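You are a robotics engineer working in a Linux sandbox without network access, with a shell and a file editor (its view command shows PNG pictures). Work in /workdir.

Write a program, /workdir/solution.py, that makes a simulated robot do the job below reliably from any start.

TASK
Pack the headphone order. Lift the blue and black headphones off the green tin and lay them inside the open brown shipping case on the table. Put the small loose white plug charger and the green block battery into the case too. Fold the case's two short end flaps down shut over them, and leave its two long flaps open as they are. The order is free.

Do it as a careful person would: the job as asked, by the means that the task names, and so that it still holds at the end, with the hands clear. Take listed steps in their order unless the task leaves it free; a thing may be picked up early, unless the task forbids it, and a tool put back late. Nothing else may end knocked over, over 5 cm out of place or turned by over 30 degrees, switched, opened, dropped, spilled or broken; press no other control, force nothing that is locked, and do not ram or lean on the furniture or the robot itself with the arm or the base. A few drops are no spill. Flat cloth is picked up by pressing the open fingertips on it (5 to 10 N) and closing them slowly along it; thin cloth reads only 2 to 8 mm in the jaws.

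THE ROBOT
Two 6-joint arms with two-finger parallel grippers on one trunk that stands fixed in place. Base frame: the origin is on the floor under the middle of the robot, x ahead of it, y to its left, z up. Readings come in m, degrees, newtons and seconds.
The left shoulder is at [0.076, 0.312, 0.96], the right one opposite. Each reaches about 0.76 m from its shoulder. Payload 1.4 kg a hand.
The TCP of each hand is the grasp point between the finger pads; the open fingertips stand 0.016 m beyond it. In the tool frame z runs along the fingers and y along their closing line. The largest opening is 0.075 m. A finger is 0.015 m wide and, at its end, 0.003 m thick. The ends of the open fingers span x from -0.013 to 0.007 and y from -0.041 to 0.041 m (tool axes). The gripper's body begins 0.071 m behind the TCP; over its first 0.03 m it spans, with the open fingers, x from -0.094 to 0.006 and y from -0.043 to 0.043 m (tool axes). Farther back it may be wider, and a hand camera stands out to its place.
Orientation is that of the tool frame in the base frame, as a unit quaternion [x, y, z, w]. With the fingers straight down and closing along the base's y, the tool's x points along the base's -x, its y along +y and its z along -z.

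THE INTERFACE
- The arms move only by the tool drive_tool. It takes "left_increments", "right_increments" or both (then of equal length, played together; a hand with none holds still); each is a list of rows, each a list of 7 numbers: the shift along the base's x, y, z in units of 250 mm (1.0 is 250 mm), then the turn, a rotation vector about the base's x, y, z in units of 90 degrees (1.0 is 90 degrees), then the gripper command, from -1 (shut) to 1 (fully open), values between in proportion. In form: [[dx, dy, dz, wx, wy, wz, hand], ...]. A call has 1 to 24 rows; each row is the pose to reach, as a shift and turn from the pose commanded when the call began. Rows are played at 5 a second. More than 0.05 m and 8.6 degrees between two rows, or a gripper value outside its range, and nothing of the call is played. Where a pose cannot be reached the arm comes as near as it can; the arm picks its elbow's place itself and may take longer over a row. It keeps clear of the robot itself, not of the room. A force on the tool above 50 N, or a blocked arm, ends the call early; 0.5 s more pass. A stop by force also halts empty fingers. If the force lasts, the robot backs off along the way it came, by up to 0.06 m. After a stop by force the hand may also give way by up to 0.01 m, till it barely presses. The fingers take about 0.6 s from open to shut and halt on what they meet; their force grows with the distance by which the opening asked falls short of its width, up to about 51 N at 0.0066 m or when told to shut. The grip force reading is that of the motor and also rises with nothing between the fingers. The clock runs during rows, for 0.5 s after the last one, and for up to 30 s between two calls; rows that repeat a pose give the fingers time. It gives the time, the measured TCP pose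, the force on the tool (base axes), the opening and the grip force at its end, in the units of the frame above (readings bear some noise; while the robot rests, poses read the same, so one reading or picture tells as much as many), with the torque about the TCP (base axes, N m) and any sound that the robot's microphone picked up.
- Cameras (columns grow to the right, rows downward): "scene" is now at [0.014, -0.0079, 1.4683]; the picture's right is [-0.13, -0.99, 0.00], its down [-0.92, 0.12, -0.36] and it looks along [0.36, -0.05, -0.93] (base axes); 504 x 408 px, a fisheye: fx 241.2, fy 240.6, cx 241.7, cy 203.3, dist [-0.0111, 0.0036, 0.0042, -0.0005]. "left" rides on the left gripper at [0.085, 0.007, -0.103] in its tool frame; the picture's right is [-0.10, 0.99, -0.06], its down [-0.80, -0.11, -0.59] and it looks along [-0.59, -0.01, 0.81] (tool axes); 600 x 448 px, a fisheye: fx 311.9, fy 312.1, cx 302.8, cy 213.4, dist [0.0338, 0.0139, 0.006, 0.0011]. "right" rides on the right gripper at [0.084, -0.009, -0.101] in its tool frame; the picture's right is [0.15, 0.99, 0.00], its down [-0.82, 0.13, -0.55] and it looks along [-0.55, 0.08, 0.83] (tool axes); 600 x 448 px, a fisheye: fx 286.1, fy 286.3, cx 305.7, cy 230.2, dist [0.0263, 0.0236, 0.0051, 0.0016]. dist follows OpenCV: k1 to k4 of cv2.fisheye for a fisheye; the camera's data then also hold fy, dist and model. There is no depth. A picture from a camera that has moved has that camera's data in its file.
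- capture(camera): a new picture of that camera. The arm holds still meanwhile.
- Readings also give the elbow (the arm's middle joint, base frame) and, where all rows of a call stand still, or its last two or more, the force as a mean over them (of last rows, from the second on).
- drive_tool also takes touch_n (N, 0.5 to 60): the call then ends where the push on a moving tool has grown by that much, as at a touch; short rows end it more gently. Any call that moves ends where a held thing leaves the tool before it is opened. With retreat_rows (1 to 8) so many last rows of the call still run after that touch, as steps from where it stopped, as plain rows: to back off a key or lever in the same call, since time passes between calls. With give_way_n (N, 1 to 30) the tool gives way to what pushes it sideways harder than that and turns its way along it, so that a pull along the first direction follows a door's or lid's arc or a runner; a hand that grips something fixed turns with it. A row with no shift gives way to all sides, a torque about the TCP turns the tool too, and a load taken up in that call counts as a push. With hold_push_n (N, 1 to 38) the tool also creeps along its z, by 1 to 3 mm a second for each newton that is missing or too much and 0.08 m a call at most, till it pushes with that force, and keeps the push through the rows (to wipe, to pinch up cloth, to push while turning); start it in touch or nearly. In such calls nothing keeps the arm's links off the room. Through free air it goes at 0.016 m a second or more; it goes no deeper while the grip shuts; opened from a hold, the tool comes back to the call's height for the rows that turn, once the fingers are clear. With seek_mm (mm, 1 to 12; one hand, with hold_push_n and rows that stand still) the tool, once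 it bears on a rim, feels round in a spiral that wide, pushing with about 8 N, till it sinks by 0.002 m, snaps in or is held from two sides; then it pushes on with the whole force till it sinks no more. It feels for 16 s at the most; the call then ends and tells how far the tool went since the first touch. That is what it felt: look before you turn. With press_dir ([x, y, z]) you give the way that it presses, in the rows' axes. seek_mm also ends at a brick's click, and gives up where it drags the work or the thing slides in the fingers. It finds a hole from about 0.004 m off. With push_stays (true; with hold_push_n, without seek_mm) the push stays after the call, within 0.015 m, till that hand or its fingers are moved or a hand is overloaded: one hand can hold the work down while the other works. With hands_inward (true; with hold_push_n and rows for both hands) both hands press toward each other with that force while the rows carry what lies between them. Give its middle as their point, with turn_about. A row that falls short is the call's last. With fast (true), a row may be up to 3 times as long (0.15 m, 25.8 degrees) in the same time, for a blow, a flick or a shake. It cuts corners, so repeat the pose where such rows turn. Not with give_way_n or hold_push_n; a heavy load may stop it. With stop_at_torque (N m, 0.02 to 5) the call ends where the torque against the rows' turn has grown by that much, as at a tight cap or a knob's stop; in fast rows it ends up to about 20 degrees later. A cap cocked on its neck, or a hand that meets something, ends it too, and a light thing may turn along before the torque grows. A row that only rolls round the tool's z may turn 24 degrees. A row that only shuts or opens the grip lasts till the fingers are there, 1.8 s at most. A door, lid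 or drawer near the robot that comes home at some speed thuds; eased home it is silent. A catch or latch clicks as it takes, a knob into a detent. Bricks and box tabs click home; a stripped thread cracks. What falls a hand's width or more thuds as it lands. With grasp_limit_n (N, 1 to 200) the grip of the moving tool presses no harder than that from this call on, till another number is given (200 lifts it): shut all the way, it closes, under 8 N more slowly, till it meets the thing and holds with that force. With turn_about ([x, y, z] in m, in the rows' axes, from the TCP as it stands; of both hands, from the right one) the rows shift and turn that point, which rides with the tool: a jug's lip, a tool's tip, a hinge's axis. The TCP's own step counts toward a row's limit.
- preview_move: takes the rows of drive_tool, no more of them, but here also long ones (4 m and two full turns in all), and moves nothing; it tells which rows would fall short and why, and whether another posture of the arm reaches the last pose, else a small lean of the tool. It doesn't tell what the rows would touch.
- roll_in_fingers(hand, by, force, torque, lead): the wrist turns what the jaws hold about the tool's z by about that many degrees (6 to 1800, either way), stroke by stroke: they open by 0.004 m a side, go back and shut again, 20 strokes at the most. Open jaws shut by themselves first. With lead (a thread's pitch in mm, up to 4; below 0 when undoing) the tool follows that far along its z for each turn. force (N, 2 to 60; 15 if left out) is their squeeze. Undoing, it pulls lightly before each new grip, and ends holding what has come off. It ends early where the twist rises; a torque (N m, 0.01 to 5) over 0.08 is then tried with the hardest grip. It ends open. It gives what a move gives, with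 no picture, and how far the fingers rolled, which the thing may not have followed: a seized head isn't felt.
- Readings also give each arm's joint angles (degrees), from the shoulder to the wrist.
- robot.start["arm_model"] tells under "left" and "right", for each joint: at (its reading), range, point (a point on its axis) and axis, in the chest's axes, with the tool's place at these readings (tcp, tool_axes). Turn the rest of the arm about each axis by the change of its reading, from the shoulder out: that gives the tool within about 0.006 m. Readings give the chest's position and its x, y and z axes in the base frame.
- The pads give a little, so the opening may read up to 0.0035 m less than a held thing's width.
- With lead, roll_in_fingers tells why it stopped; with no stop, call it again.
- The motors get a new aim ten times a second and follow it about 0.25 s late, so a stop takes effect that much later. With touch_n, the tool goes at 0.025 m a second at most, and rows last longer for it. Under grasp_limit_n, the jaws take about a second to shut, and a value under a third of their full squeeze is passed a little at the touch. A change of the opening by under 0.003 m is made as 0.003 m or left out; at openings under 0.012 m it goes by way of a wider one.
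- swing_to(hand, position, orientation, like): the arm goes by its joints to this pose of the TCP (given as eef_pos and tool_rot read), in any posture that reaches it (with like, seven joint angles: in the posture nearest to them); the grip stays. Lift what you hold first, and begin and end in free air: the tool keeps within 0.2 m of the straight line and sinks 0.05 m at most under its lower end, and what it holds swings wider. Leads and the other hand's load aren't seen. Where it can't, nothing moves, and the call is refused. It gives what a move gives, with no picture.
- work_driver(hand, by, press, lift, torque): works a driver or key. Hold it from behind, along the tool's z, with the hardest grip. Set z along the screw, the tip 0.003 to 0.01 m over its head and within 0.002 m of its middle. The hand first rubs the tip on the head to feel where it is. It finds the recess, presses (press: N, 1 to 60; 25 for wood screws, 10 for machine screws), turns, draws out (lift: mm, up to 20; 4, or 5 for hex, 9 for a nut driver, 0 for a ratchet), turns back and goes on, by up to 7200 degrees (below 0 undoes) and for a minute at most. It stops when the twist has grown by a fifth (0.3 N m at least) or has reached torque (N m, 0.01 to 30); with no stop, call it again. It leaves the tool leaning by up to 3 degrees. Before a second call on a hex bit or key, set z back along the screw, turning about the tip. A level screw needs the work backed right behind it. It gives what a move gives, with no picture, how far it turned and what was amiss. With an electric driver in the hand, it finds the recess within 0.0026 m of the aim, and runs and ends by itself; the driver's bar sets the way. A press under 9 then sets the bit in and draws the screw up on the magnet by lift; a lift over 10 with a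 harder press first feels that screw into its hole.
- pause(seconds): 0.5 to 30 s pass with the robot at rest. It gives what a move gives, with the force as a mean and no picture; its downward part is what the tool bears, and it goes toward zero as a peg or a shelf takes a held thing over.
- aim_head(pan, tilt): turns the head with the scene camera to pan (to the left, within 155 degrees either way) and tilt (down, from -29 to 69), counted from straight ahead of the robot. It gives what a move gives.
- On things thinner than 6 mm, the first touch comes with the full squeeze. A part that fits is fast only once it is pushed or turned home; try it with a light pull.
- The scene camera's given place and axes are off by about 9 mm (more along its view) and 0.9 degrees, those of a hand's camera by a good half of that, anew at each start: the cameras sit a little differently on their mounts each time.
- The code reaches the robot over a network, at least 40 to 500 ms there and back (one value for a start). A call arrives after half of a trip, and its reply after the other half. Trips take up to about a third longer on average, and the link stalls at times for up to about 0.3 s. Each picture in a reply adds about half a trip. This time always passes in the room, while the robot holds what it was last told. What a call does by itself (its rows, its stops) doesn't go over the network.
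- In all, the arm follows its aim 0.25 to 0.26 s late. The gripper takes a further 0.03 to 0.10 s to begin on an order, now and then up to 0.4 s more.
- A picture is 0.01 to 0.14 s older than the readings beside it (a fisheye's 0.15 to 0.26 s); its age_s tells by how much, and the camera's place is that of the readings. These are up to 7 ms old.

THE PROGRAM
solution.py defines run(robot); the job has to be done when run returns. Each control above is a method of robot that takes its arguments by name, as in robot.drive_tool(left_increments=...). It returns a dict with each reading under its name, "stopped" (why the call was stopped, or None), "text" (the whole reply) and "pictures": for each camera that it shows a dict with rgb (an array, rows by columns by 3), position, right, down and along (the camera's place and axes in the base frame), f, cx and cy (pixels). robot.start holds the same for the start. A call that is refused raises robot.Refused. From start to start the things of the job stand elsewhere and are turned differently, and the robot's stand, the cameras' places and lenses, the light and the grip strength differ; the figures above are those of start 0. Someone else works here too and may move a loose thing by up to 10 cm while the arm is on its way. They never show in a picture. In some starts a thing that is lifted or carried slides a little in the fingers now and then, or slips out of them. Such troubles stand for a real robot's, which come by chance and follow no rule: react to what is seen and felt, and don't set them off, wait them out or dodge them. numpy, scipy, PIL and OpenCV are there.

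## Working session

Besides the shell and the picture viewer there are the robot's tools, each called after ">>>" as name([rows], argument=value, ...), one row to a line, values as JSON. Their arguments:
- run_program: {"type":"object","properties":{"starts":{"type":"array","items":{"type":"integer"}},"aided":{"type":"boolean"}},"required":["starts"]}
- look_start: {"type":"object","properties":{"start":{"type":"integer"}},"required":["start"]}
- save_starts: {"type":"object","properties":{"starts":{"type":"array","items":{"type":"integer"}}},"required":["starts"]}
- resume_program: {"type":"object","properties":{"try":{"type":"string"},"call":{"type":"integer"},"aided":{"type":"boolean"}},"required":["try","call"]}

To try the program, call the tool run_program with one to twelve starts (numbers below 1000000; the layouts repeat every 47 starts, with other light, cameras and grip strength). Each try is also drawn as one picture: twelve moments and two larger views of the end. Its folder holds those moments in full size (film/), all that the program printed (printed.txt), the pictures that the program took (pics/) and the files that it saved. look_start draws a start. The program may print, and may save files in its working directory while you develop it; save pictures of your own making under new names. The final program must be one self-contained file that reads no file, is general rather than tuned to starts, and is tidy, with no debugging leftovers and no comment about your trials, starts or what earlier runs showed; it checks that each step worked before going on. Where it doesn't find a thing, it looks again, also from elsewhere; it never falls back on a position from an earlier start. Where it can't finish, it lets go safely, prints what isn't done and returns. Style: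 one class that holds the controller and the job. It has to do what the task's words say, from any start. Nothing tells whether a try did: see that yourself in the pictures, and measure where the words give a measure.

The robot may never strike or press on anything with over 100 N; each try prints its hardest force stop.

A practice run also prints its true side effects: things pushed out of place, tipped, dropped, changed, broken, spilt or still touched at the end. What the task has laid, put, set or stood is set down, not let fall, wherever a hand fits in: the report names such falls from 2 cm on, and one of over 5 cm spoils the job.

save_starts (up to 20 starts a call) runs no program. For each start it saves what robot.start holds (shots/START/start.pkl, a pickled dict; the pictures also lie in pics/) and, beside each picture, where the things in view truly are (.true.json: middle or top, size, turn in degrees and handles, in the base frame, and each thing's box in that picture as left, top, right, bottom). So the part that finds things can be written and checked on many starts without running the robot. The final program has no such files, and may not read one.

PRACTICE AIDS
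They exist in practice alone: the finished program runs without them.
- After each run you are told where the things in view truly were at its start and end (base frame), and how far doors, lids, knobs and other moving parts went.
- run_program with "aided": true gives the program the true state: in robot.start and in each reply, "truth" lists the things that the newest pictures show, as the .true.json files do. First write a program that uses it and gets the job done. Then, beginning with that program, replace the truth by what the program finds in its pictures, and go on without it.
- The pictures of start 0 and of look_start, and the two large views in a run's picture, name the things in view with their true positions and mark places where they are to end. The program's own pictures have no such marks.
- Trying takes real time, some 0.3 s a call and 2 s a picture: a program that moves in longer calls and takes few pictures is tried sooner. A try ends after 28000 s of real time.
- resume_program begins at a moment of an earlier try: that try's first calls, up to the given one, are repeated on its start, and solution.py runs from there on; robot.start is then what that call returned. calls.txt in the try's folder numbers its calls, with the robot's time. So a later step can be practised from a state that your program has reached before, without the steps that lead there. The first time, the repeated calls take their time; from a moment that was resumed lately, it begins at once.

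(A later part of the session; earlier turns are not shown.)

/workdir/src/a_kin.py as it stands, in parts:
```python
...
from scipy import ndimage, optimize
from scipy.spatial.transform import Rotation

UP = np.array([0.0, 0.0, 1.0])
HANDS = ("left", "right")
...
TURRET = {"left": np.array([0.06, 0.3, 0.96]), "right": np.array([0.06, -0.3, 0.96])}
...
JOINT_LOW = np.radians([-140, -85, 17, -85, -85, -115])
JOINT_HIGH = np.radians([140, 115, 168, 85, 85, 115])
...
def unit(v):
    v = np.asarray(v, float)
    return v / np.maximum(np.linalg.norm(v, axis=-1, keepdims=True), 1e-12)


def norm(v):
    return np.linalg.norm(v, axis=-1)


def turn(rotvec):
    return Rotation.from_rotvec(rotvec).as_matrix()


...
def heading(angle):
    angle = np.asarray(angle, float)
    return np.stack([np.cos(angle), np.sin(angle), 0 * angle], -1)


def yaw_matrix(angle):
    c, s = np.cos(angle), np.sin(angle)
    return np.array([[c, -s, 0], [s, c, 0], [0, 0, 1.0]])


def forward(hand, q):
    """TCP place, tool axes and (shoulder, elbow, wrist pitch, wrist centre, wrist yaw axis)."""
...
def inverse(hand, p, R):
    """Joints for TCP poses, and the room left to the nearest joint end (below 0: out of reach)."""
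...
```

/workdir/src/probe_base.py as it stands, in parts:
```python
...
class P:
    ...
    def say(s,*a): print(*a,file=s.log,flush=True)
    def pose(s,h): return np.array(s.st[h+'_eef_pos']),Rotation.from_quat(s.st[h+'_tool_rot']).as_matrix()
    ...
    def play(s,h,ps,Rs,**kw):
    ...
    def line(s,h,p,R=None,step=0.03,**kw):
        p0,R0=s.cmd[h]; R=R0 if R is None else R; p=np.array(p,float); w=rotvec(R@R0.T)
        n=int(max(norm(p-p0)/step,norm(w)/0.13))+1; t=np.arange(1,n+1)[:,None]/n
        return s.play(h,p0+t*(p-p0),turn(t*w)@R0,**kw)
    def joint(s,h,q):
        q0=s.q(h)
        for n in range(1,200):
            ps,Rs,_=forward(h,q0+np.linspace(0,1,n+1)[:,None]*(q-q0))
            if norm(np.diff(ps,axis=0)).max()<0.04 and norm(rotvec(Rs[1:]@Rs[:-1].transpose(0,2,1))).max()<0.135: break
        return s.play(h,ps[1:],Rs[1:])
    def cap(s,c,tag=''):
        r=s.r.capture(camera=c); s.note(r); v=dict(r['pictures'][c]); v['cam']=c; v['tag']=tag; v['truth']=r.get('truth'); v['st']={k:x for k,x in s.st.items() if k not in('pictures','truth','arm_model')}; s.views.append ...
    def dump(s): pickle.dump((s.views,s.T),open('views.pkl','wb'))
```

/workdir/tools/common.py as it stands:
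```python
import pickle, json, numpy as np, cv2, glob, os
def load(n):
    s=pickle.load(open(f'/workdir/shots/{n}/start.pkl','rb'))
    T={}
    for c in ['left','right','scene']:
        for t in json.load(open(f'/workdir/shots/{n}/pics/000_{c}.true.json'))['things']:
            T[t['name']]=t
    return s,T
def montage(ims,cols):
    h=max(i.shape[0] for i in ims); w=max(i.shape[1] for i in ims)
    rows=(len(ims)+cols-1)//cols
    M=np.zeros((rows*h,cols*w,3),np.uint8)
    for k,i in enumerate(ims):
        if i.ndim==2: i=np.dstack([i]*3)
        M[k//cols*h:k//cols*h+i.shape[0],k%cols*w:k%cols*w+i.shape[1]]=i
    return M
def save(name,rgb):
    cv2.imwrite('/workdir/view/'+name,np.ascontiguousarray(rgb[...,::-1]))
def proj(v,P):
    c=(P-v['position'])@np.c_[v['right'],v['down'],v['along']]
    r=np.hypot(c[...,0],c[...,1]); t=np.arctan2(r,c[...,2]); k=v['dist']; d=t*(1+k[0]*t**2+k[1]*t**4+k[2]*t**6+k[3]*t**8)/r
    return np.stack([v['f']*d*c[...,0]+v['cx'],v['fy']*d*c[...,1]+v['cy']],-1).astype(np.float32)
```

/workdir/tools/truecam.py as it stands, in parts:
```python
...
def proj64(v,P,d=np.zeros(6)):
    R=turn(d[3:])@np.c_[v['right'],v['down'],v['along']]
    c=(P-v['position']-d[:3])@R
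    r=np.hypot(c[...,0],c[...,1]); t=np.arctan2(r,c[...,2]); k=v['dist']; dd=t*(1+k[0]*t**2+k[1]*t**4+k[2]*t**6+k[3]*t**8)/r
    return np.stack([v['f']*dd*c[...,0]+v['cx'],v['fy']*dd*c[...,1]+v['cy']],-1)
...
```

```bash
cd /workdir && cat > src/b_geom.py <<'E'


# ---------------------------------------------------------------- shapes and clearances
# The arm is a set of balls (x, y, z, radius); obstacles are boxes (middle, axes, half sizes).
FINGER_BALLS = np.array([
    [-0.002, 0.001, 0.011, 0.005], [-0.004, 0.001, 0.000, 0.008], [-0.001, 0.003, -0.016, 0.008],
    [-0.018, 0.002, -0.017, 0.008], [-0.004, 0.007, -0.034, 0.011], [-0.022, 0.008, -0.034, 0.011],
    [-0.040, 0.005, -0.039, 0.011], [-0.008, 0.017, -0.060, 0.016], [-0.030, 0.018, -0.060, 0.016],
    [-0.057, 0.010, -0.060, 0.015], [-0.081, 0.005, -0.062, 0.013]])
BODY_BALLS = np.array(
    [[x, y, -0.080, 0.016] for x in (-0.080, -0.056, -0.032, -0.008) for y in (-0.028, 0.028)]
    + [[-0.044, 0, z, 0.032] for z in (-0.100, -0.135, -0.170)]
    + [[x, 0, -0.120, 0.012] for x in (0.0, 0.02, 0.04, 0.06)] + [[0.086, 0, -0.111, 0.026]])
FINGERS = 2 * len(FINGER_BALLS)
FINGERTIP = np.array([-0.002, 0.0, 0.016])
CARD = 0.002


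def hand_balls(opening):
    finger = FINGER_BALLS + [0, opening / 2, 0, 0]
    return np.vstack([finger, finger * [1, -1, 1, 1], BODY_BALLS])


def arm_balls(hand, q, opening, load=None):
    """Middles and radii of the balls of the fingers, hand, arm and load, in this order."""
    p, R, (shoulder, elbow, wrist, centre, axis) = forward(hand, q)
    links = [(centre - 0.068 * axis, 0.040), ((centre + wrist) / 2, 0.036), (wrist, 0.042)]
    links += [(wrist + t * (elbow - wrist), 0.042) for t in (0.2, 0.4, 0.6, 0.8, 1.0)]
    links += [(elbow + t * (shoulder - elbow), 0.040) for t in (0.25, 0.5)]
    balls = hand_balls(opening)
    middles = [p[..., None, :] + balls[:, :3] @ np.swapaxes(R, -1, -2), np.stack([c for c, _ in links], -2)]
    radii = [balls[:, 3], [r for _, r in links]]
    if load is not None:
        middles.append(p[..., None, :] + load[:, :3] @ np.swapaxes(R, -1, -2))
        radii.append(load[:, 3])
    return np.concatenate(middles, -2), np.concatenate(radii)


def box_distance(points, boxes):
    """Signed distance from points to the nearest of the boxes."""
    flat = np.ascontiguousarray(points.reshape(-1, 3).T, np.float32)
    best = np.full(flat.shape[1], 9.0, np.float32)
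    for middle, axes, half in boxes:
        d = np.abs(axes.T.astype(np.float32) @ flat - (middle @ axes).astype(np.float32)[:, None])
        d -= np.asarray(half, np.float32)[:, None]
        inside = np.minimum(d.max(0), 0)
        np.maximum(d, 0, out=d)
        np.minimum(best, np.sqrt(np.einsum("ij,ij->j", d, d)) + inside, out=best)
    return best.reshape(points.shape[:-1])


def clearance(hand, q, opening, boxes, load=None):
    middles, radii = arm_balls(hand, q, opening, load)
    return (box_distance(middles, boxes) - radii).min(-1)


def hidden(eye, points, boxes, slack=0.0):
    """Whether a box lies between the eye and each point, more than slack before the point."""
    ray = points - eye
    end = 1 - slack / norm(ray)
    blocked = np.zeros(ray.shape[:-1], bool)
    for middle, axes, half in boxes:
        origin, direction = (eye - middle) @ axes, ray @ axes + 1e-12
        mid, span = -origin / direction, np.asarray(half) / np.abs(direction)
        near, far = (mid - span).max(-1), (mid + span).min(-1)
        blocked |= (near < far) & (far > 0) & (near < end)
    return blocked


def make_case(v):
    """The case from (x, y, table height, yaw, length, width, height, flap length, four flap angles).

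    Flaps 0 and 2 are the short ones. A flap's angle is 0 upright and -90 degrees when shut.
    """
    v = np.array(v, float)
    case = Rec(v=v, foot=v[:3], table=v[2], yaw=v[3], size=v[4:7], rim=v[2] + v[6],
               axes=yaw_matrix(v[3]), flaps=[])
    for i in range(4):
        out, side = heading(v[3] + i * np.pi / 2), heading(v[3] + (i + 1) * np.pi / 2)
        wall = v[:3] + out * v[4 + i % 2] / 2
        case.flaps.append(Rec(
            out=out, side=side, wall=wall, half=v[5 - i % 2] / 2, length=v[7], angle=v[8 + i],
            hinge=wall + UP * (v[6] + 2 * CARD * (i % 2)),
            up=np.sin(v[8 + i]) * out + np.cos(v[8 + i]) * UP))
    return case


def flap_box(flap):
    axes = np.column_stack([flap.side, flap.up, np.cross(flap.side, flap.up)])
    return flap.hinge + flap.up * flap.length / 2, axes, (flap.half, flap.length / 2, CARD)


def wall_boxes(case):
    height = case.size[2] / 2
    return [(f.wall + UP * height, np.column_stack([f.out, f.side, UP]), (CARD, f.half, height))
            for f in case.flaps]


def case_boxes(case, without=None):
    return wall_boxes(case) + [flap_box(f) for i, f in enumerate(case.flaps) if i != without]


def table_box(height):
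    return np.array([0.0, 0.0, height - 0.5]), np.eye(3), (3.0, 3.0, 0.5)


TRUNK = [(np.array([0.02, 0.0, 0.86]), np.eye(3), (0.14, 0.42, 0.045)),
         (np.array([-0.05, 0.0, 1.3]), np.eye(3), (0.13, 0.08, 0.4))]
TRUNK += [(TURRET[hand] - 0.02 * UP, np.eye(3), (0.06, 0.05, 0.06)) for hand in HANDS]


# ---------------------------------------------------------------- paths in joint space
JOINT_LEVER = np.array([0.5, 0.5, 0.4, 0.25, 0.2, 0.13])


def joint_steps(a, b, step):
    count = int(norm((b - a) * JOINT_LEVER) / step) + 2
    return a + np.linspace(0, 1, count)[:, None] * (b - a)


def plan_path(hand, start, goal, opening, boxes, load=None, margin=0.035):
    """Corners of a clear path between two postures (a lazily checked road map), or None."""
    ends = np.array([start, goal])
    at_ends = clearance(hand, ends, opening, boxes, load)

    def clear(q):
        away = norm((q[:, None] - ends) * JOINT_LEVER)
        wanted = np.minimum((at_ends - 0.004 + 0.12 * away).min(1), margin)
        return clearance(hand, q, opening, boxes, load) > wanted

    if clear(joint_steps(start, goal, 0.01)).all():
        return ends
    rng = np.random.default_rng(0)
    for count, spread in ((120, 0.07), (300, 0.14)):
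        t = np.clip(rng.uniform(-0.3, 1.3, (count, 1)), 0, 1)
        nodes = start + t * (goal - start) + rng.normal(0, spread, (count, 6)) / np.maximum(JOINT_LEVER, 0.3)
        nodes[:, 1] -= rng.uniform(0, 6 * spread, count)
        nodes = np.clip(nodes, JOINT_LOW, JOINT_HIGH)
        nodes = np.vstack([ends, nodes[clear(nodes)]])
        length = norm((nodes[:, None] - nodes) * JOINT_LEVER) ** 1.3 + 0.02
        checked = set()
        for _ in range(500):
            total, before = csgraph.dijkstra(length, indices=0, return_predecessors=True)
            if not np.isfinite(total[1]):
                break
            way = [1]
            while way[-1] != 0:
                way.append(before[way[-1]])
            for a, b in zip(way, way[1:]):
                if (a, b) not in checked and not clear(joint_steps(nodes[a], nodes[b], 0.01)).all():
                    length[a, b] = length[b, a] = 0
                    break
                checked.add((a, b))
            else:
                return nodes[way[::-1]]
    return None


# ---------------------------------------------------------------- cameras
def to_pixels(lens, c):
    """Fisheye pixels of points given in a camera's own axes."""
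    r = np.maximum(np.hypot(c[..., 0], c[..., 1]), 1e-9)
    t = np.minimum(np.arctan2(r, c[..., 2]), 1.6)
    s, k = t * t, lens.dist
    scale = t * (1 + s * (k[0] + s * (k[1] + s * (k[2] + s * k[3])))) / r
    return c[..., :2] * scale[..., None] * lens.f + lens.centre


def project(view, points):
    return to_pixels(view.lens, (points - view.p) @ view.R)


def rays(view, pixels):
    m = (np.asarray(pixels, float) - view.lens.centre) / view.lens.f
    d = np.maximum(norm(m), 1e-9)
    t, k = d, view.lens.dist
    for _ in range(8):
        s = t * t
        t = d / (1 + s * (k[0] + s * (k[1] + s * (k[2] + s * k[3]))))
    return np.concatenate([m * (np.sin(t) / d)[..., None], np.cos(t)[..., None]], -1) @ view.R.T


def on_level(view, pixels, height):
    ray = rays(view, pixels)
    return view.p + ray * ((height - view.p[2]) / np.minimum(ray[..., 2], -1e-3))[..., None]


def read_picture(picture):
    lens = Rec(f=np.array([picture["f"], picture.get("fy", picture["f"])]),
               centre=np.array([picture["cx"], picture["cy"]]), dist=np.array(picture["dist"]),
               size=np.array(picture["rgb"].shape[1::-1]))
    R = Rotation.from_matrix(np.column_stack([picture["right"], picture["down"], picture["along"]]))
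    return Rec(lens=lens, rgb=np.asarray(picture["rgb"]), p=np.array(picture["position"], float), R=R.as_matrix())
E
sed -i 's/^from scipy.spatial.transform import Rotation/from scipy.sparse import csgraph\nfrom scipy.spatial.transform import Rotation/' src/a_kin.py
cat >> src/probe_base.py <<'E'
def true_case(T):
    c=T['empty shipping case']; L,W,H=c['size']; yaw=np.radians(c['yaw']); ang=np.radians([40,45,40,45.]); ys=[]
    for k,t in T.items():
        if 'flap' in k:
            o=np.cross(t['axis'],UP); a=np.arctan2(o[1],o[0]); i=int(round((a-yaw)/(np.pi/2))); ang[i%4]=np.radians(t['now']); ys.append(a-i*np.pi/2)
    return make_case([*c['centre'][:2],c['foot_top_z'][0],np.mean(ys+[yaw]),L-0.004,W-0.004,H,0.49*W,*ang])
E
cat > src/probe2.py <<'E'
def run(robot):
    s=P(robot); rng=np.random.default_rng(int(1e4*robot.start['pictures']['scene']['f']))
    mount={}
    for h in HANDS:
        v=read_picture(robot.start['pictures'][h]); p,R=s.pose(h); mount[h]=(R.T@(v.p-p),R.T@v.R,v.lens)
    park={h:np.radians([sg*75,-35,85,82,0,0]) for h,sg in zip(HANDS,(1,-1))}
    for h in HANDS:
        p,R=s.cmd[h]; q=s.q(h); side=heading(q[0]+np.pi/2); ps=[];Rs=[]; t=0
        for z in np.arange(p[2]+0.015,1.15,0.015):
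            pp=np.r_[p[:2],z]
            while t<1.2 and inverse(h,pp,turn(-side*t)@R)[1]<0: t+=0.01
            ps.append(pp); Rs.append(turn(-side*t)@R)
        try: s.play(h,ps,Rs)
        except robot.Refused:
            for a,b in zip(ps,Rs): s.line(h,a,b)
        s.joint(h,park[h])
    s.st=robot.aim_head(pan=0,tilt=52); s.cap('scene','first')
    s.st=robot.aim_head(pan=20,tilt=40); s.cap('scene','second')
    def boxes(): 
        c=true_case(s.T); return case_boxes(c)+[table_box(c.table+0.05)]+TRUNK+([(np.array(t['centre']),yaw_matrix(np.radians(t['yaw'])),np.array(t['size'])/2) for k,t in s.T.items() if k=='headphones'])
    def go(h,q):
        w=plan_path(h,s.q(h),q,0.075,boxes())
        if w is None: s.say('no path'); return False
        for x in w[1:]: s.joint(h,x)
        return True
    def look(h,target,dist,tag,off=0.35):
        n=20000; d=target-TURRET[h]; a=np.arctan2(d[1],d[0])
        q=rng.uniform(np.radians([-30,-30,30,-20,-40,-110]),np.radians([30,80,140,84,40,110]),(n,6)); q[:,0]+=a
        p,R,_=forward(h,q); e=p+R@mount[h][0]; ray=target-e; c=np.einsum('ni,nij->nj',ray,R@mount[h][1])
        ang=np.arccos(unit(c)@unit([0,-0.2,1]))
        ok=(ang<off)&(norm((p-TURRET[h])[:,:2])<norm(d[:2])+0.03)&(p[:,1]*(1 if h=='left' else -1)>-0.2); q,e,ray=q[ok],e[ok],ray[ok]
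        ok=(clearance(h,q,0.075,boxes())>0.035)
        if tag!='case': ok&=~hidden(e,target,case_boxes(true_case(s.T)))
        q,ray=q[ok],ray[ok]
        if not len(q): s.say('no view',tag); return
        cost=np.abs(norm(ray)-dist)*10+unit(ray)[:,2]*2
        if go(h,q[np.argmin(cost)]):
            s.st=robot.pause(seconds=0.5); s.cap(h,tag)
    for h in HANDS:
        c=true_case(s.T)
        for d in (0.55,0.45,0.35): look(h,c.foot+0.08*UP,d,'case')
        for k in ['headphones','block battery','plug charger']:
            if k in s.T and (s.T[k]['centre'][1]>0.02)==(h=='left'):
                for d in (0.4,0.3,0.2): look(h,np.array(s.T[k]['centre']),d,k)
        go(h,park[h])
    s.dump()
E
cat src/a_kin.py src/b_geom.py src/probe_base.py src/probe2.py > solution.py
```

```text
(no output)
```

>>> run_program(starts=[0,1,2,3,4,5,6,7,8,9,10,11], aided=true)

```text
start 0: the program ran to its end; ended at 138 s after 80 calls; force stops 0; side effects: none; picture: runs/006_start0/film.png
truly, at the start (base frame, m): headphones middle [0.554, 0.327, 0.797], turned -75.0 degrees; case top [0.593, 0.051, 0.719], turned -8.0 degrees; plug charger middle [0.513, -0.238, 0.725], turned 0.0 degrees; empty shipping case middle [0.593, 0.051, 0.765], turned -8.0 degrees; block battery middle [0.507, -0.188, 0.736], turned 132.0 degrees; empty shipping case right flap middle [0.778, 0.025, 0.847], turned to 57.2 degrees (shut -90.0, open 60.0); empty shipping case left flap middle [0.438, 0.073, 0.87], turned to 18.1 degrees (shut -90.0, open 60.0); empty shipping case front flap middle [0.572, -0.099, 0.86], turned to 45.1 degrees (shut -90.0, open 60.0); biscuit tin lid middle [0.554, 0.327, 0.758], turned -75.0 degrees
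truly, at the end (base frame, m): headphones middle [0.554, 0.327, 0.797], turned -75.0 degrees; case top [0.593, 0.051, 0.719], turned -8.0 degrees; plug charger middle [0.513, -0.238, 0.725], turned 0.0 degrees; empty shipping case middle [0.593, 0.051, 0.765], turned -8.0 degrees; block battery middle [0.507, -0.188, 0.736], turned 132.0 degrees; empty shipping case right flap middle [0.778, 0.025, 0.847], turned to 57.2 degrees (shut -90.0, open 60.0); empty shipping case left flap middle [0.438, 0.073, 0.87], turned to 18.1 degrees (shut -90.0, open 60.0)
truly, parts that move: empty shipping case right flap turns from -90 (shut) to 60 (open) degrees: 57.2 at the start, 57.2 to 57.2 on the way, 57.2 at the end; empty shipping case left flap turns from -90 (shut) to 60 (open) degrees: 18.1 at the start, 18.1 to 18.1 on the way, 18.1 at the end; empty shipping case front flap turns from -90 (shut) to 60 (open) degrees: 45.1 at the start, 45.1 to 45.1 on the way, 45.1 at the end; empty shipping case back flap turns from -90 (shut) to 60 (open) degrees: 45.1 at the start, 45.1 to 45.1 on the way, 45.1 at the end; music player minus button slides from 0 (shut) to 1 (open) mm: -0 at the start, -0 to -0 on the way, -0 at the end; music player play button slides from 0 (shut) to 1 (open) mm: -0 at the start, -0 to -0 on the way, -0 at the end; music player plus button slides from 0 (shut) to 1 (open) mm: -0 at the start, -0 to -0 on the way, -0 at the end; black speaker card slot slides from 0 (shut) to 0 (open) mm: 0 at the start, 0 to 0 on the way, 0 at the end

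start 1: the program ran to its end; ended at 128 s after 71 calls; force stops 0; side effects: none; picture: runs/006_start1/film.png
truly, at the start (base frame, m): headphones middle [0.572, 0.305, 0.906], turned -105.0 degrees; case top [0.562, -0.044, 0.822], turned -105.0 degrees; plug charger middle [0.367, -0.266, 0.83], turned -99.0 degrees; empty shipping case middle [0.562, -0.044, 0.872], turned -105.0 degrees; block battery middle [0.47, -0.359, 0.842], turned 21.0 degrees; empty shipping case right flap middle [0.511, -0.236, 0.962], turned to 54.5 degrees (shut -90.0, open 60.0); empty shipping case left flap middle [0.611, 0.137, 0.975], turned to 37.8 degrees (shut -90.0, open 60.0); biscuit tin lid middle [0.572, 0.305, 0.864], turned -105.0 degrees; biscuit tin middle [0.572, 0.305, 0.842], turned -105.0 degrees; empty shipping case front flap middle [0.405, -0.002, 0.974], turned to 45.0 degrees (shut -90.0, open 60.0); music player minus button middle [0.618, 0.6, 0.832], slid to -0.0 (shut 0.0, open 0.001)
truly, at the end (base frame, m): headphones middle [0.572, 0.305, 0.906], turned -105.0 degrees; case top [0.562, -0.044, 0.822], turned -105.0 degrees; plug charger middle [0.367, -0.266, 0.83], turned -99.0 degrees; empty shipping case middle [0.562, -0.044, 0.872], turned -105.0 degrees; block battery middle [0.47, -0.359, 0.842], turned 21.0 degrees; empty shipping case right flap middle [0.513, -0.228, 0.972], turned to 42.2 degrees (shut -90.0, open 60.0); empty shipping case left flap middle [0.611, 0.137, 0.975], turned to 37.8 degrees (shut -90.0, open 60.0)
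truly, parts that move: empty shipping case right flap turns from -90 (shut) to 60 (open) degrees: 54.5 at the start, 42.2 to 54.5 on the way, 42.2 at the end; empty shipping case left flap turns from -90 (shut) to 60 (open) degrees: 37.8 at the start, 37.8 to 37.8 on the way, 37.8 at the end; empty shipping case front flap turns from -90 (shut) to 60 (open) degrees: 45 at the start, 45 to 45 on the way, 45 at the end; music player minus button slides from 0 (shut) to 1 (open) mm: -0 at the start, -0 to -0 on the way, -0 at the end; empty shipping case back flap turns from -90 (shut) to 60 (open) degrees: 45 at the start, 45 to 45 on the way, 45 at the end; music player plus button slides from 0 (shut) to 1 (open) mm: -0 at the start, -0 to -0 on the way, -0 at the end; music player play button slides from 0 (shut) to 1 (open) mm: -0 at the start, -0 to -0 on the way, -0 at the end; sound meter hold button slides from 0 (shut) to 1 (open) mm: -0 at the start, -0 to -0 on the way, -0 at the end

start 2: the program ran to its end; ended at 131 s after 84 calls; force stops 0; side effects: none; picture: runs/006_start2/film.png
truly, at the start (base frame, m): headphones middle [0.568, 0.329, 0.784], turned -96.0 degrees; case top [0.588, 0.062, 0.71], turned -35.0 degrees; plug charger middle [0.585, -0.201, 0.717], turned -154.0 degrees; empty shipping case middle [0.588, 0.062, 0.754], turned -35.0 degrees; block battery middle [0.435, -0.228, 0.728], turned 59.0 degrees; empty shipping case right flap middle [0.73, -0.039, 0.836], turned to 51.8 degrees (shut -90.0, open 60.0); empty shipping case left flap middle [0.472, 0.145, 0.855], turned to 11.7 degrees (shut -90.0, open 60.0); empty shipping case front flap middle [0.505, -0.055, 0.844], turned to 45.0 degrees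 (shut -90.0, open 60.0); biscuit tin lid middle [0.567, 0.329, 0.747], turned -96.0 degrees
truly, at the end (base frame, m): headphones middle [0.568, 0.329, 0.784], turned -96.0 degrees; case top [0.588, 0.062, 0.71], turned -35.0 degrees; plug charger middle [0.585, -0.201, 0.717], turned -154.0 degrees; empty shipping case middle [0.588, 0.062, 0.754], turned -35.0 degrees; block battery middle [0.435, -0.228, 0.728], turned 59.0 degrees; empty shipping case right flap middle [0.73, -0.039, 0.836], turned to 51.8 degrees (shut -90.0, open 60.0); empty shipping case left flap middle [0.472, 0.145, 0.855], turned to 11.7 degrees (shut -90.0, open 60.0)
truly, parts that move: empty shipping case right flap turns from -90 (shut) to 60 (open) degrees: 51.8 at the start, 51.8 to 51.8 on the way, 51.8 at the end; empty shipping case left flap turns from -90 (shut) to 60 (open) degrees: 11.7 at the start, 11.7 to 11.7 on the way, 11.7 at the end; empty shipping case front flap turns from -90 (shut) to 60 (open) degrees: 45 at the start, 45 to 45 on the way, 45 at the end; empty shipping case back flap turns from -90 (shut) to 60 (open) degrees: 45 at the start, 45 to 45 on the way, 45 at the end; music player play button slides from 0 (shut) to 1 (open) mm: -0 at the start, -0 to -0 on the way, -0 at the end; sound meter hold button slides from 0 (shut) to 1 (open) mm: -0 at the start, -0 to -0 on the way, -0 at the end; sound meter power button slides from 0 (shut) to 1 (open) mm: -0 at the start, -0 to -0 on the way, -0 at the end

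start 3: the program ran to its end; ended at 158 s after 79 calls; force stops 0; side effects: none; picture: runs/006_start3/film.png
truly, at the start (base frame, m): headphones middle [0.511, 0.427, 0.89], turned -73.0 degrees; case top [0.428, 0.074, 0.802], turned 102.0 degrees; plug charger middle [0.448, -0.187, 0.809], turned -147.0 degrees; empty shipping case middle [0.428, 0.074, 0.854], turned 102.0 degrees; block battery middle [0.319, -0.146, 0.821], turned -169.0 degrees; empty shipping case right flap middle [0.389, 0.252, 0.972], turned to 22.8 degrees (shut -90.0, open 60.0); empty shipping case left flap middle [0.468, -0.114, 0.967], turned to 32.6 degrees (shut -90.0, open 60.0); biscuit tin lid middle [0.511, 0.427, 0.846], turned -73.0 degrees; biscuit tin middle [0.511, 0.427, 0.823], turned -73.0 degrees; empty shipping case back flap middle [0.26, 0.037, 0.962], turned to 45.2 degrees (shut -90.0, open 60.0); empty shipping case front flap middle [0.595, 0.11, 0.962], turned to 45.0 degrees (shut -90.0, open 60.0); music player minus button middle [0.557, 0.716, 0.812], slid to -0.0 (shut 0.0, open 0.001)
truly, at the end (base frame, m): headphones middle [0.511, 0.427, 0.89], turned -73.0 degrees; case top [0.428, 0.074, 0.802], turned 102.0 degrees; plug charger middle [0.448, -0.187, 0.809], turned -147.0 degrees; empty shipping case middle [0.428, 0.074, 0.854], turned 102.0 degrees; block battery middle [0.319, -0.146, 0.821], turned -169.0 degrees; empty shipping case right flap middle [0.389, 0.252, 0.972], turned to 22.8 degrees (shut -90.0, open 60.0); empty shipping case left flap middle [0.468, -0.114, 0.967], turned to 32.6 degrees (shut -90.0, open 60.0)
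truly, parts that move: empty shipping case right flap turns from -90 (shut) to 60 (open) degrees: 22.8 at the start, 22.8 to 22.8 on the way, 22.8 at the end; empty shipping case left flap turns from -90 (shut) to 60 (open) degrees: 32.6 at the start, 32.6 to 32.6 on the way, 32.6 at the end; empty shipping case back flap turns from -90 (shut) to 60 (open) degrees: 45.2 at the start, 45.2 to 45.2 on the way, 45.2 at the end; empty shipping case front flap turns from -90 (shut) to 60 (open) degrees: 45 at the start, 45 to 45 on the way, 45 at the end; music player minus button slides from 0 (shut) to 1 (open) mm: -0 at the start, -0 to -0 on the way, -0 at the end; music player plus button slides from 0 (shut) to 1 (open) mm: -0 at the start, -0 to -0 on the way, -0 at the end; music player play button slides from 0 (shut) to 1 (open) mm: -0 at the start, -0 to -0 on the way, -0 at the end

start 4: the program ran to its end; ended at 175 s after 83 calls; force stops 0; side effects: none; picture: runs/006_start4/film.png
truly, at the start (base frame, m): headphones middle [0.412, 0.197, 0.818], turned -67.0 degrees; case top [0.523, -0.042, 0.74], turned 34.0 degrees; plug charger middle [0.66, -0.243, 0.747], turned -79.0 degrees; empty shipping case middle [0.523, -0.042, 0.786], turned 34.0 degrees; block battery middle [0.564, -0.281, 0.758], turned -34.0 degrees; empty shipping case right flap middle [0.671, 0.058, 0.879], turned to 42.9 degrees (shut -90.0, open 60.0); empty shipping case left flap middle [0.379, -0.14, 0.882], turned to 38.8 degrees (shut -90.0, open 60.0); biscuit tin lid middle [0.412, 0.197, 0.779], turned -67.0 degrees; biscuit tin middle [0.412, 0.197, 0.758], turned -67.0 degrees; audio lead speaker plug middle [0.45, 0.423, 0.77], turned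 -127.0 degrees; black speaker middle [0.477, 0.403, 0.759], turned -36.0 degrees; empty shipping case back flap middle [0.438, 0.084, 0.882], turned to 45.0 degrees (shut -90.0, open 60.0); music player minus button middle [0.279, 0.438, 0.749], slid to -0.0 (shut 0.0, open 0.001); music player plus button middle [0.299, 0.454, 0.749], slid to -0.0 (shut 0.0, open 0.001); music player play button middle [0.277, 0.46, 0.749], slid to -0.0 (shut 0.0, open 0.001); music player middle [0.27, 0.47, 0.742], turned 39.0 degrees
truly, at the end (base frame, m): headphones middle [0.412, 0.197, 0.818], turned -67.0 degrees; case top [0.523, -0.042, 0.74], turned 34.0 degrees; empty shipping case middle [0.523, -0.042, 0.786], turned 34.0 degrees; empty shipping case right flap middle [0.671, 0.058, 0.879], turned to 42.9 degrees (shut -90.0, open 60.0); empty shipping case left flap middle [0.379, -0.14, 0.882], turned to 38.8 degrees (shut -90.0, open 60.0)
truly, parts that move: empty shipping case right flap turns from -90 (shut) to 60 (open) degrees: 42.9 at the start, 42.9 to 42.9 on the way, 42.9 at the end; empty shipping case left flap turns from -90 (shut) to 60 (open) degrees: 38.8 at the start, 38.8 to 38.8 on the way, 38.8 at the end; empty shipping case back flap turns from -90 (shut) to 60 (open) degrees: 45 at the start, 45 to 45 on the way, 45 at the end; music player minus button slides from 0 (shut) to 1 (open) mm: -0 at the start, -0 to -0 on the way, -0 at the end; music player plus button slides from 0 (shut) to 1 (open) mm: -0 at the start, -0 to -0 on the way, -0 at the end; music player play button slides from 0 (shut) to 1 (open) mm: -0 at the start, -0 to -0 on the way, -0 at the end; empty shipping case front flap turns from -90 (shut) to 60 (open)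 degrees: 45.1 at the start, 45.1 to 45.1 on the way, 45.1 at the end; sound meter hold button slides from 0 (shut) to 1 (open) mm: -0 at the start, -0 to -0 on the way, -0 at the end

start 5: the program ran to its end; ended at 113 s after 69 calls; force stops 0; side effects: none; picture: runs/006_start5/film.png
truly, at the start (base frame, m): headphones middle [0.614, 0.122, 0.907], turned -82.0 degrees; case top [0.584, -0.188, 0.817], turned -164.0 degrees; empty shipping case middle [0.584, -0.188, 0.87], turned -164.0 degrees; block battery middle [0.488, -0.621, 0.837], turned 141.0 degrees; empty shipping case right flap middle [0.377, -0.246, 0.969], turned to 53.7 degrees (shut -90.0, open 60.0); empty shipping case left flap middle [0.775, -0.135, 0.985], turned to 33.5 degrees (shut -90.0, open 60.0); empty shipping case front flap middle [0.537, -0.018, 0.981], turned to 45.1 degrees (shut -90.0, open 60.0); empty shipping case back flap middle [0.631, -0.358, 0.981], turned to 45.1 degrees (shut -90.0, open 60.0); biscuit tin lid middle [0.613, 0.122, 0.862], turned -82.0 degrees; biscuit tin middle [0.613, 0.122, 0.838], turned -82.0 degrees; music player middle [0.658, 0.417, 0.818], turned 6.0 degrees; pine board middle [0.414, 0.619, 0.821], turned -84.0 degrees; audio lead middle [0.693, 0.565, 0.817]; black speaker middle [0.814, 0.227, 0.838], turned -69.0 degrees
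truly, at the end (base frame, m): headphones middle [0.614, 0.122, 0.907], turned -82.0 degrees; case top [0.584, -0.188, 0.817], turned -164.0 degrees; plug charger middle [0.536, -0.52, 0.823], turned -148.0 degrees; empty shipping case middle [0.584, -0.188, 0.87], turned -164.0 degrees; block battery middle [0.488, -0.621, 0.837], turned 141.0 degrees; empty shipping case right flap middle [0.377, -0.246, 0.969], turned to 53.7 degrees (shut -90.0, open 60.0); empty shipping case left flap middle [0.775, -0.135, 0.985], turned to 33.5 degrees (shut -90.0, open 60.0)
truly, parts that move: empty shipping case right flap turns from -90 (shut) to 60 (open) degrees: 53.7 at the start, 53.7 to 53.7 on the way, 53.7 at the end; empty shipping case left flap turns from -90 (shut) to 60 (open) degrees: 33.5 at the start, 33.5 to 33.5 on the way, 33.5 at the end; empty shipping case front flap turns from -90 (shut) to 60 (open) degrees: 45.1 at the start, 45.1 to 45.1 on the way, 45.1 at the end; empty shipping case back flap turns from -90 (shut) to 60 (open) degrees: 45.1 at the start, 45.1 to 45.1 on the way, 45.1 at the end; music player play button slides from 0 (shut) to 2 (open) mm: -0 at the start, -0 to -0 on the way, -0 at the end; music player minus button slides from 0 (shut) to 2 (open) mm: -0 at the start, -0 to -0 on the way, -0 at the end

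start 6: the program ran to its end; ended at 119 s after 69 calls; force stops 0; side effects: none; picture: runs/006_start6/film.png
truly, at the start (base frame, m): headphones middle [0.611, 0.332, 0.828], turned -104.0 degrees; case top [0.598, 0.04, 0.747], turned 123.0 degrees; plug charger middle [0.461, -0.18, 0.753], turned 169.0 degrees; empty shipping case middle [0.598, 0.04, 0.795], turned 123.0 degrees; block battery middle [0.435, -0.289, 0.764], turned 97.0 degrees; empty shipping case right flap middle [0.495, 0.199, 0.887], turned to 48.5 degrees (shut -90.0, open 60.0); empty shipping case left flap middle [0.682, -0.091, 0.906], turned to 9.7 degrees (shut -90.0, open 60.0); empty shipping case back flap middle [0.465, -0.046, 0.894], turned to 45.0 degrees (shut -90.0, open 60.0); pine board middle [0.461, 0.841, 0.751], turned -89.0 degrees; biscuit tin lid middle [0.61, 0.332, 0.787], turned -104.0 degrees; biscuit tin middle [0.61, 0.332, 0.766], turned -104.0 degrees; music player middle [0.663, 0.642, 0.748], turned 1.0 degrees
truly, at the end (base frame, m): headphones middle [0.611, 0.332, 0.828], turned -104.0 degrees; case top [0.598, 0.04, 0.747], turned 123.0 degrees; plug charger middle [0.461, -0.18, 0.753], turned 169.0 degrees; empty shipping case middle [0.598, 0.04, 0.795], turned 123.0 degrees; block battery middle [0.435, -0.289, 0.764], turned 97.0 degrees; empty shipping case right flap middle [0.495, 0.199, 0.887], turned to 48.5 degrees (shut -90.0, open 60.0); empty shipping case left flap middle [0.682, -0.091, 0.906], turned to 9.7 degrees (shut -90.0, open 60.0)
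truly, parts that move: empty shipping case right flap turns from -90 (shut) to 60 (open) degrees: 48.5 at the start, 48.5 to 48.5 on the way, 48.5 at the end; empty shipping case left flap turns from -90 (shut) to 60 (open) degrees: 9.7 at the start, 9.7 to 9.7 on the way, 9.7 at the end; empty shipping case back flap turns from -90 (shut) to 60 (open) degrees: 45 at the start, 45 to 45 on the way, 45 at the end; empty shipping case front flap turns from -90 (shut) to 60 (open) degrees: 45.1 at the start, 45.1 to 45.1 on the way, 45.1 at the end; black speaker card slot slides from 0 (shut) to 0 (open) mm: 0 at the start, 0 to 0 on the way, 0 at the end; music player minus button slides from 0 (shut) to 1 (open) mm: -0 at the start, -0 to -0 on the way, -0 at the end; music player plus button slides from 0 (shut) to 1 (open) mm: -0 at the start, -0 to -0 on the way, -0 at the end; music player play button slides from 0 (shut) to 1 (open) mm: -0 at the start, -0 to -0 on the way, -0 at the end

start 7: the program ran to its end; ended at 162 s after 81 calls; force stops 0; side effects: none; picture: runs/006_start7/film.png
truly, at the start (base frame, m): headphones middle [0.752, 0.097, 0.792], turned -124.0 degrees; case top [0.518, -0.049, 0.716], turned 142.0 degrees; plug charger middle [0.382, -0.262, 0.722], turned -5.0 degrees; empty shipping case middle [0.518, -0.049, 0.761], turned 142.0 degrees; block battery middle [0.293, -0.204, 0.733], turned -55.0 degrees; empty shipping case right flap middle [0.386, 0.055, 0.858], turned to 33.5 degrees (shut -90.0, open 60.0); empty shipping case left flap middle [0.662, -0.162, 0.84], turned to 58.9 degrees (shut -90.0, open 60.0); empty shipping case back flap middle [0.426, -0.165, 0.854], turned to 45.1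 degrees (shut -90.0, open 60.0); granite tile middle [0.608, -0.387, 0.718], turned -178.0 degrees
truly, at the end (base frame, m): headphones middle [0.752, 0.097, 0.792], turned -124.0 degrees; case top [0.518, -0.049, 0.716], turned 142.0 degrees; plug charger middle [0.382, -0.262, 0.722], turned -5.0 degrees; empty shipping case middle [0.518, -0.049, 0.761], turned 142.0 degrees; block battery middle [0.293, -0.204, 0.733], turned -55.0 degrees; empty shipping case right flap middle [0.386, 0.055, 0.858], turned to 33.5 degrees (shut -90.0, open 60.0); empty shipping case left flap middle [0.662, -0.162, 0.84], turned to 58.9 degrees (shut -90.0, open 60.0); speaker carton middle [0.365, -0.711, 0.939], turned -144.0 degrees; speaker carton middle [0.358, -0.788, 1.334], turned -132.0 degrees
truly, parts that move: empty shipping case right flap turns from -90 (shut) to 60 (open) degrees: 33.5 at the start, 33.5 to 33.5 on the way, 33.5 at the end; empty shipping case left flap turns from -90 (shut) to 60 (open) degrees: 58.9 at the start, 58.9 to 58.9 on the way, 58.9 at the end; empty shipping case back flap turns from -90 (shut) to 60 (open) degrees: 45.1 at the start, 45.1 to 45.1 on the way, 45.1 at the end; empty shipping case front flap turns from -90 (shut) to 60 (open) degrees: 45.1 at the start, 45.1 to 45.1 on the way, 45.1 at the end

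start 8: the program ran to its end; ended at 134 s after 83 calls; force stops 0; side effects: none; picture: runs/006_start8/film.png
truly, at the start (base frame, m): headphones middle [0.363, 0.227, 0.796], turned -37.0 degrees; case top [0.588, -0.048, 0.722], turned 54.0 degrees; empty shipping case middle [0.588, -0.048, 0.765], turned 54.0 degrees; empty shipping case right flap middle [0.692, 0.095, 0.846], turned to 54.0 degrees (shut -90.0, open 60.0); empty shipping case left flap middle [0.488, -0.186, 0.853], turned to 44.3 degrees (shut -90.0, open 60.0); biscuit tin lid middle [0.362, 0.226, 0.758], turned -37.0 degrees; empty shipping case back flap middle [0.471, 0.037, 0.856], turned to 45.0 degrees (shut -90.0, open 60.0); biscuit tin middle [0.362, 0.226, 0.739], turned -37.0 degrees; audio lead speaker plug middle [0.405, 0.459, 0.752], turned -120.0 degrees; music player minus button middle [0.237, 0.453, 0.731], slid to -0.0 (shut 0.0, open 0.001); black speaker middle [0.434, 0.442, 0.741], turned -30.0 degrees; music player plus button middle [0.255, 0.471, 0.731], slid to -0.0 (shut 0.0, open 0.001); music player play button middle [0.233, 0.475, 0.731], slid to -0.0 (shut 0.0, open 0.001); music player middle [0.225, 0.483, 0.724], turned 45.0 degrees; audio lead jack plug middle [0.189, 0.518, 0.724], turned -135.0 degrees; empty shipping case front flap middle [0.705, -0.133, 0.856], turned to 45.1 degrees (shut -90.0, open 60.0)
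truly, at the end (base frame, m): headphones middle [0.363, 0.227, 0.796], turned -37.0 degrees; case top [0.588, -0.048, 0.722], turned 54.0 degrees; empty shipping case middle [0.588, -0.048, 0.765], turned 54.0 degrees; block battery middle [0.653, -0.318, 0.739], turned 111.0 degrees; empty shipping case right flap middle [0.692, 0.095, 0.846], turned to 54.0 degrees (shut -90.0, open 60.0); empty shipping case left flap middle [0.488, -0.186, 0.853], turned to 44.3 degrees (shut -90.0, open 60.0)
truly, parts that move: empty shipping case right flap turns from -90 (shut) to 60 (open) degrees: 54 at the start, 54 to 54 on the way, 54 at the end; empty shipping case left flap turns from -90 (shut) to 60 (open) degrees: 44.3 at the start, 44.3 to 44.3 on the way, 44.3 at the end; empty shipping case back flap turns from -90 (shut) to 60 (open) degrees: 45 at the start, 45 to 45 on the way, 45 at the end; music player minus button slides from 0 (shut) to 1 (open) mm: -0 at the start, -0 to -0 on the way, -0 at the end; music player plus button slides from 0 (shut) to 1 (open) mm: -0 at the start, -0 to -0 on the way, -0 at the end; music player play button slides from 0 (shut) to 1 (open) mm: -0 at the start, -0 to -0 on the way, -0 at the end; empty shipping case front flap turns from -90 (shut) to 60 (open) degrees: 45.1 at the start, 45.1 to 45.1 on the way, 45.1 at the end; sound meter hold button slides from 0 (shut) to 1 (open) mm: -0 at the start, -0 to -0 on the way, -0 at the end

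start 9: the program ran to its end; ended at 115 s after 72 calls; force stops 0; side effects: none; picture: runs/006_start9/film.png
truly, at the start (base frame, m): headphones middle [0.684, 0.596, 0.921], turned -83.0 degrees; case top [0.594, 0.246, 0.83], turned 175.0 degrees; plug charger middle [0.68, -0.107, 0.836], turned -163.0 degrees; empty shipping case middle [0.594, 0.246, 0.884], turned 175.0 degrees; block battery middle [0.43, -0.072, 0.85], turned -144.0 degrees; empty shipping case right flap middle [0.398, 0.265, 1.001], turned to 30.1 degrees (shut -90.0, open 60.0); empty shipping case left flap middle [0.81, 0.225, 0.982], turned to 55.0 degrees (shut -90.0, open 60.0); empty shipping case front flap middle [0.611, 0.423, 0.995], turned to 45.2 degrees (shut -90.0, open 60.0); empty shipping case back flap middle [0.577, 0.07, 0.996], turned to 45.1 degrees (shut -90.0, open 60.0)
truly, at the end (base frame, m): headphones middle [0.684, 0.596, 0.921], turned -83.0 degrees; case top [0.594, 0.246, 0.83], turned 175.0 degrees; plug charger middle [0.68, -0.107, 0.836], turned -163.0 degrees; empty shipping case middle [0.594, 0.246, 0.884], turned 175.0 degrees; block battery middle [0.43, -0.072, 0.85], turned -144.0 degrees; empty shipping case right flap middle [0.398, 0.265, 1.001], turned to 30.1 degrees (shut -90.0, open 60.0); empty shipping case left flap middle [0.81, 0.225, 0.982], turned to 55.0 degrees (shut -90.0, open 60.0)
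truly, parts that move: empty shipping case right flap turns from -90 (shut) to 60 (open) degrees: 30.1 at the start, 30.1 to 30.1 on the way, 30.1 at the end; empty shipping case left flap turns from -90 (shut) to 60 (open) degrees: 55 at the start, 55 to 55 on the way, 55 at the end; empty shipping case front flap turns from -90 (shut) to 60 (open) degrees: 45.2 at the start, 45.2 to 45.2 on the way, 45.2 at the end; empty shipping case back flap turns from -90 (shut) to 60 (open) degrees: 45.1 at the start, 45.1 to 45.1 on the way, 45.1 at the end; music player minus button slides from 0 (shut) to 1 (open) mm: -0 at the start, -0 to -0 on the way, -0 at the end; music player play button slides from 0 (shut) to 1 (open) mm: -0 at the start, -0 to -0 on the way, -0 at the end

start 10: the program ran to its end; ended at 126 s after 75 calls; force stops 0; side effects: none; picture: runs/006_start10/film.png
truly, at the start (base frame, m): headphones middle [0.72, 0.372, 0.889], turned -89.0 degrees; case top [0.67, -0.021, 0.803], turned -116.0 degrees; plug charger middle [0.597, -0.284, 0.81], turned 162.0 degrees; empty shipping case middle [0.67, -0.021, 0.854], turned -116.0 degrees; block battery middle [0.532, -0.349, 0.822], turned 160.0 degrees; empty shipping case right flap middle [0.588, -0.192, 0.963], turned to 33.8 degrees (shut -90.0, open 60.0); empty shipping case left flap middle [0.747, 0.139, 0.969], turned to 22.1 degrees (shut -90.0, open 60.0); empty shipping case front flap middle [0.519, 0.052, 0.959], turned to 45.1 degrees (shut -90.0, open 60.0); biscuit tin lid middle [0.719, 0.372, 0.846], turned -89.0 degrees; biscuit tin middle [0.719, 0.372, 0.823], turned -89.0 degrees
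truly, at the end (base frame, m): headphones middle [0.72, 0.372, 0.889], turned -89.0 degrees; case top [0.67, -0.021, 0.803], turned -116.0 degrees; plug charger middle [0.597, -0.284, 0.81], turned 162.0 degrees; empty shipping case middle [0.67, -0.021, 0.854], turned -116.0 degrees; block battery middle [0.532, -0.349, 0.822], turned 160.0 degrees; empty shipping case right flap middle [0.588, -0.192, 0.963], turned to 33.8 degrees (shut -90.0, open 60.0); empty shipping case left flap middle [0.747, 0.139, 0.969], turned to 22.1 degrees (shut -90.0, open 60.0)
truly, parts that move: empty shipping case right flap turns from -90 (shut) to 60 (open) degrees: 33.8 at the start, 33.8 to 33.8 on the way, 33.8 at the end; empty shipping case left flap turns from -90 (shut) to 60 (open) degrees: 22.1 at the start, 22.1 to 22.1 on the way, 22.1 at the end; empty shipping case front flap turns from -90 (shut) to 60 (open) degrees: 45.1 at the start, 45.1 to 45.1 on the way, 45.1 at the end; empty shipping case back flap turns from -90 (shut) to 60 (open) degrees: 45 at the start, 45 to 45 on the way, 45 at the end; music player minus button slides from 0 (shut) to 1 (open) mm: -0 at the start, -0 to -0 on the way, -0 at the end; music player play button slides from 0 (shut) to 1 (open) mm: -0 at the start, -0 to -0 on the way, -0 at the end

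start 11: the program ran to its end; ended at 142 s after 73 calls; force stops 0; side effects: none; picture: runs/006_start11/film.png
truly, at the start (base frame, m): headphones middle [0.569, 0.278, 0.785], turned -111.0 degrees; case top [0.517, -0.03, 0.71], turned -173.0 degrees; plug charger middle [0.42, -0.283, 0.716], turned 6.0 degrees; empty shipping case middle [0.517, -0.03, 0.755], turned -173.0 degrees; block battery middle [0.346, -0.343, 0.728], turned -9.0 degrees; empty shipping case right flap middle [0.341, -0.051, 0.838], turned to 51.6 degrees (shut -90.0, open 60.0); empty shipping case left flap middle [0.664, -0.013, 0.857], turned to 15.0 degrees (shut -90.0, open 60.0); empty shipping case back flap middle [0.534, -0.175, 0.847], turned to 45.1 degrees (shut -90.0, open 60.0); empty shipping case front flap middle [0.5, 0.115, 0.847], turned to 45.0 degrees (shut -90.0, open 60.0); biscuit tin lid middle [0.568, 0.278, 0.748], turned -111.0 degrees; biscuit tin middle [0.568, 0.278, 0.728], turned -111.0 degrees
truly, at the end (base frame, m): headphones middle [0.569, 0.278, 0.785], turned -111.0 degrees; case top [0.517, -0.03, 0.71], turned -173.0 degrees; plug charger middle [0.42, -0.283, 0.716], turned 6.0 degrees; empty shipping case middle [0.517, -0.03, 0.755], turned -173.0 degrees; block battery middle [0.346, -0.343, 0.728], turned -9.0 degrees; empty shipping case right flap middle [0.341, -0.051, 0.838], turned to 51.6 degrees (shut -90.0, open 60.0); empty shipping case left flap middle [0.664, -0.013, 0.857], turned to 15.0 degrees (shut -90.0, open 60.0)
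truly, parts that move: empty shipping case right flap turns from -90 (shut) to 60 (open) degrees: 51.6 at the start, 51.6 to 51.6 on the way, 51.6 at the end; empty shipping case left flap turns from -90 (shut) to 60 (open) degrees: 15 at the start, 15 to 15 on the way, 15 at the end; empty shipping case back flap turns from -90 (shut) to 60 (open) degrees: 45.1 at the start, 45.1 to 45.1 on the way, 45.1 at the end; empty shipping case front flap turns from -90 (shut) to 60 (open) degrees: 45 at the start, 45 to 45 on the way, 45 at the end; black speaker card slot slides from 0 (shut) to 0 (open) mm: 0 at the start, 0 to 0 on the way, 0 at the end; music player play button slides from 0 (shut) to 1 (open) mm: -0 at the start, -0 to -0 on the way, -0 at the end; sound meter power button slides from 0 (shut) to 1 (open) mm: -0 at the start, -0 to -0 on the way, -0 at the end; sound meter hold button slides from 0 (shut) to 1 (open) mm: -0 at the start, -0 to -0 on the way, -0 at the end
```

```bash
cd /workdir && grep -h -v "None \[\]" runs/006_start*/log.txt | cut -c1-260 | head -12; python3 - <<'E'
import sys; sys.path.insert(0,'tools')
from common import *
V,T=pickle.load(open('runs/006_start10/views.pkl','rb'))
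print([(v['cam'],v['tag']) for v in V])
save('m.png',montage([V[i]['rgb'] for i in [0,2,4,5,7,8,11,13,15]],3))
E
```

```text
[('scene', 'first'), ('scene', 'second'), ('left', 'case'), ('left', 'case'), ('left', 'case'), ('left', 'headphones'), ('left', 'headphones'), ('left', 'headphones'), ('right', 'case'), ('right', 'case'), ('right', 'case'), ('right', 'block battery'), ('right', 'block battery'), ('right', 'block battery'), ('right', 'plug charger'), ('right', 'plug charger'), ('right', 'plug charger')]
```

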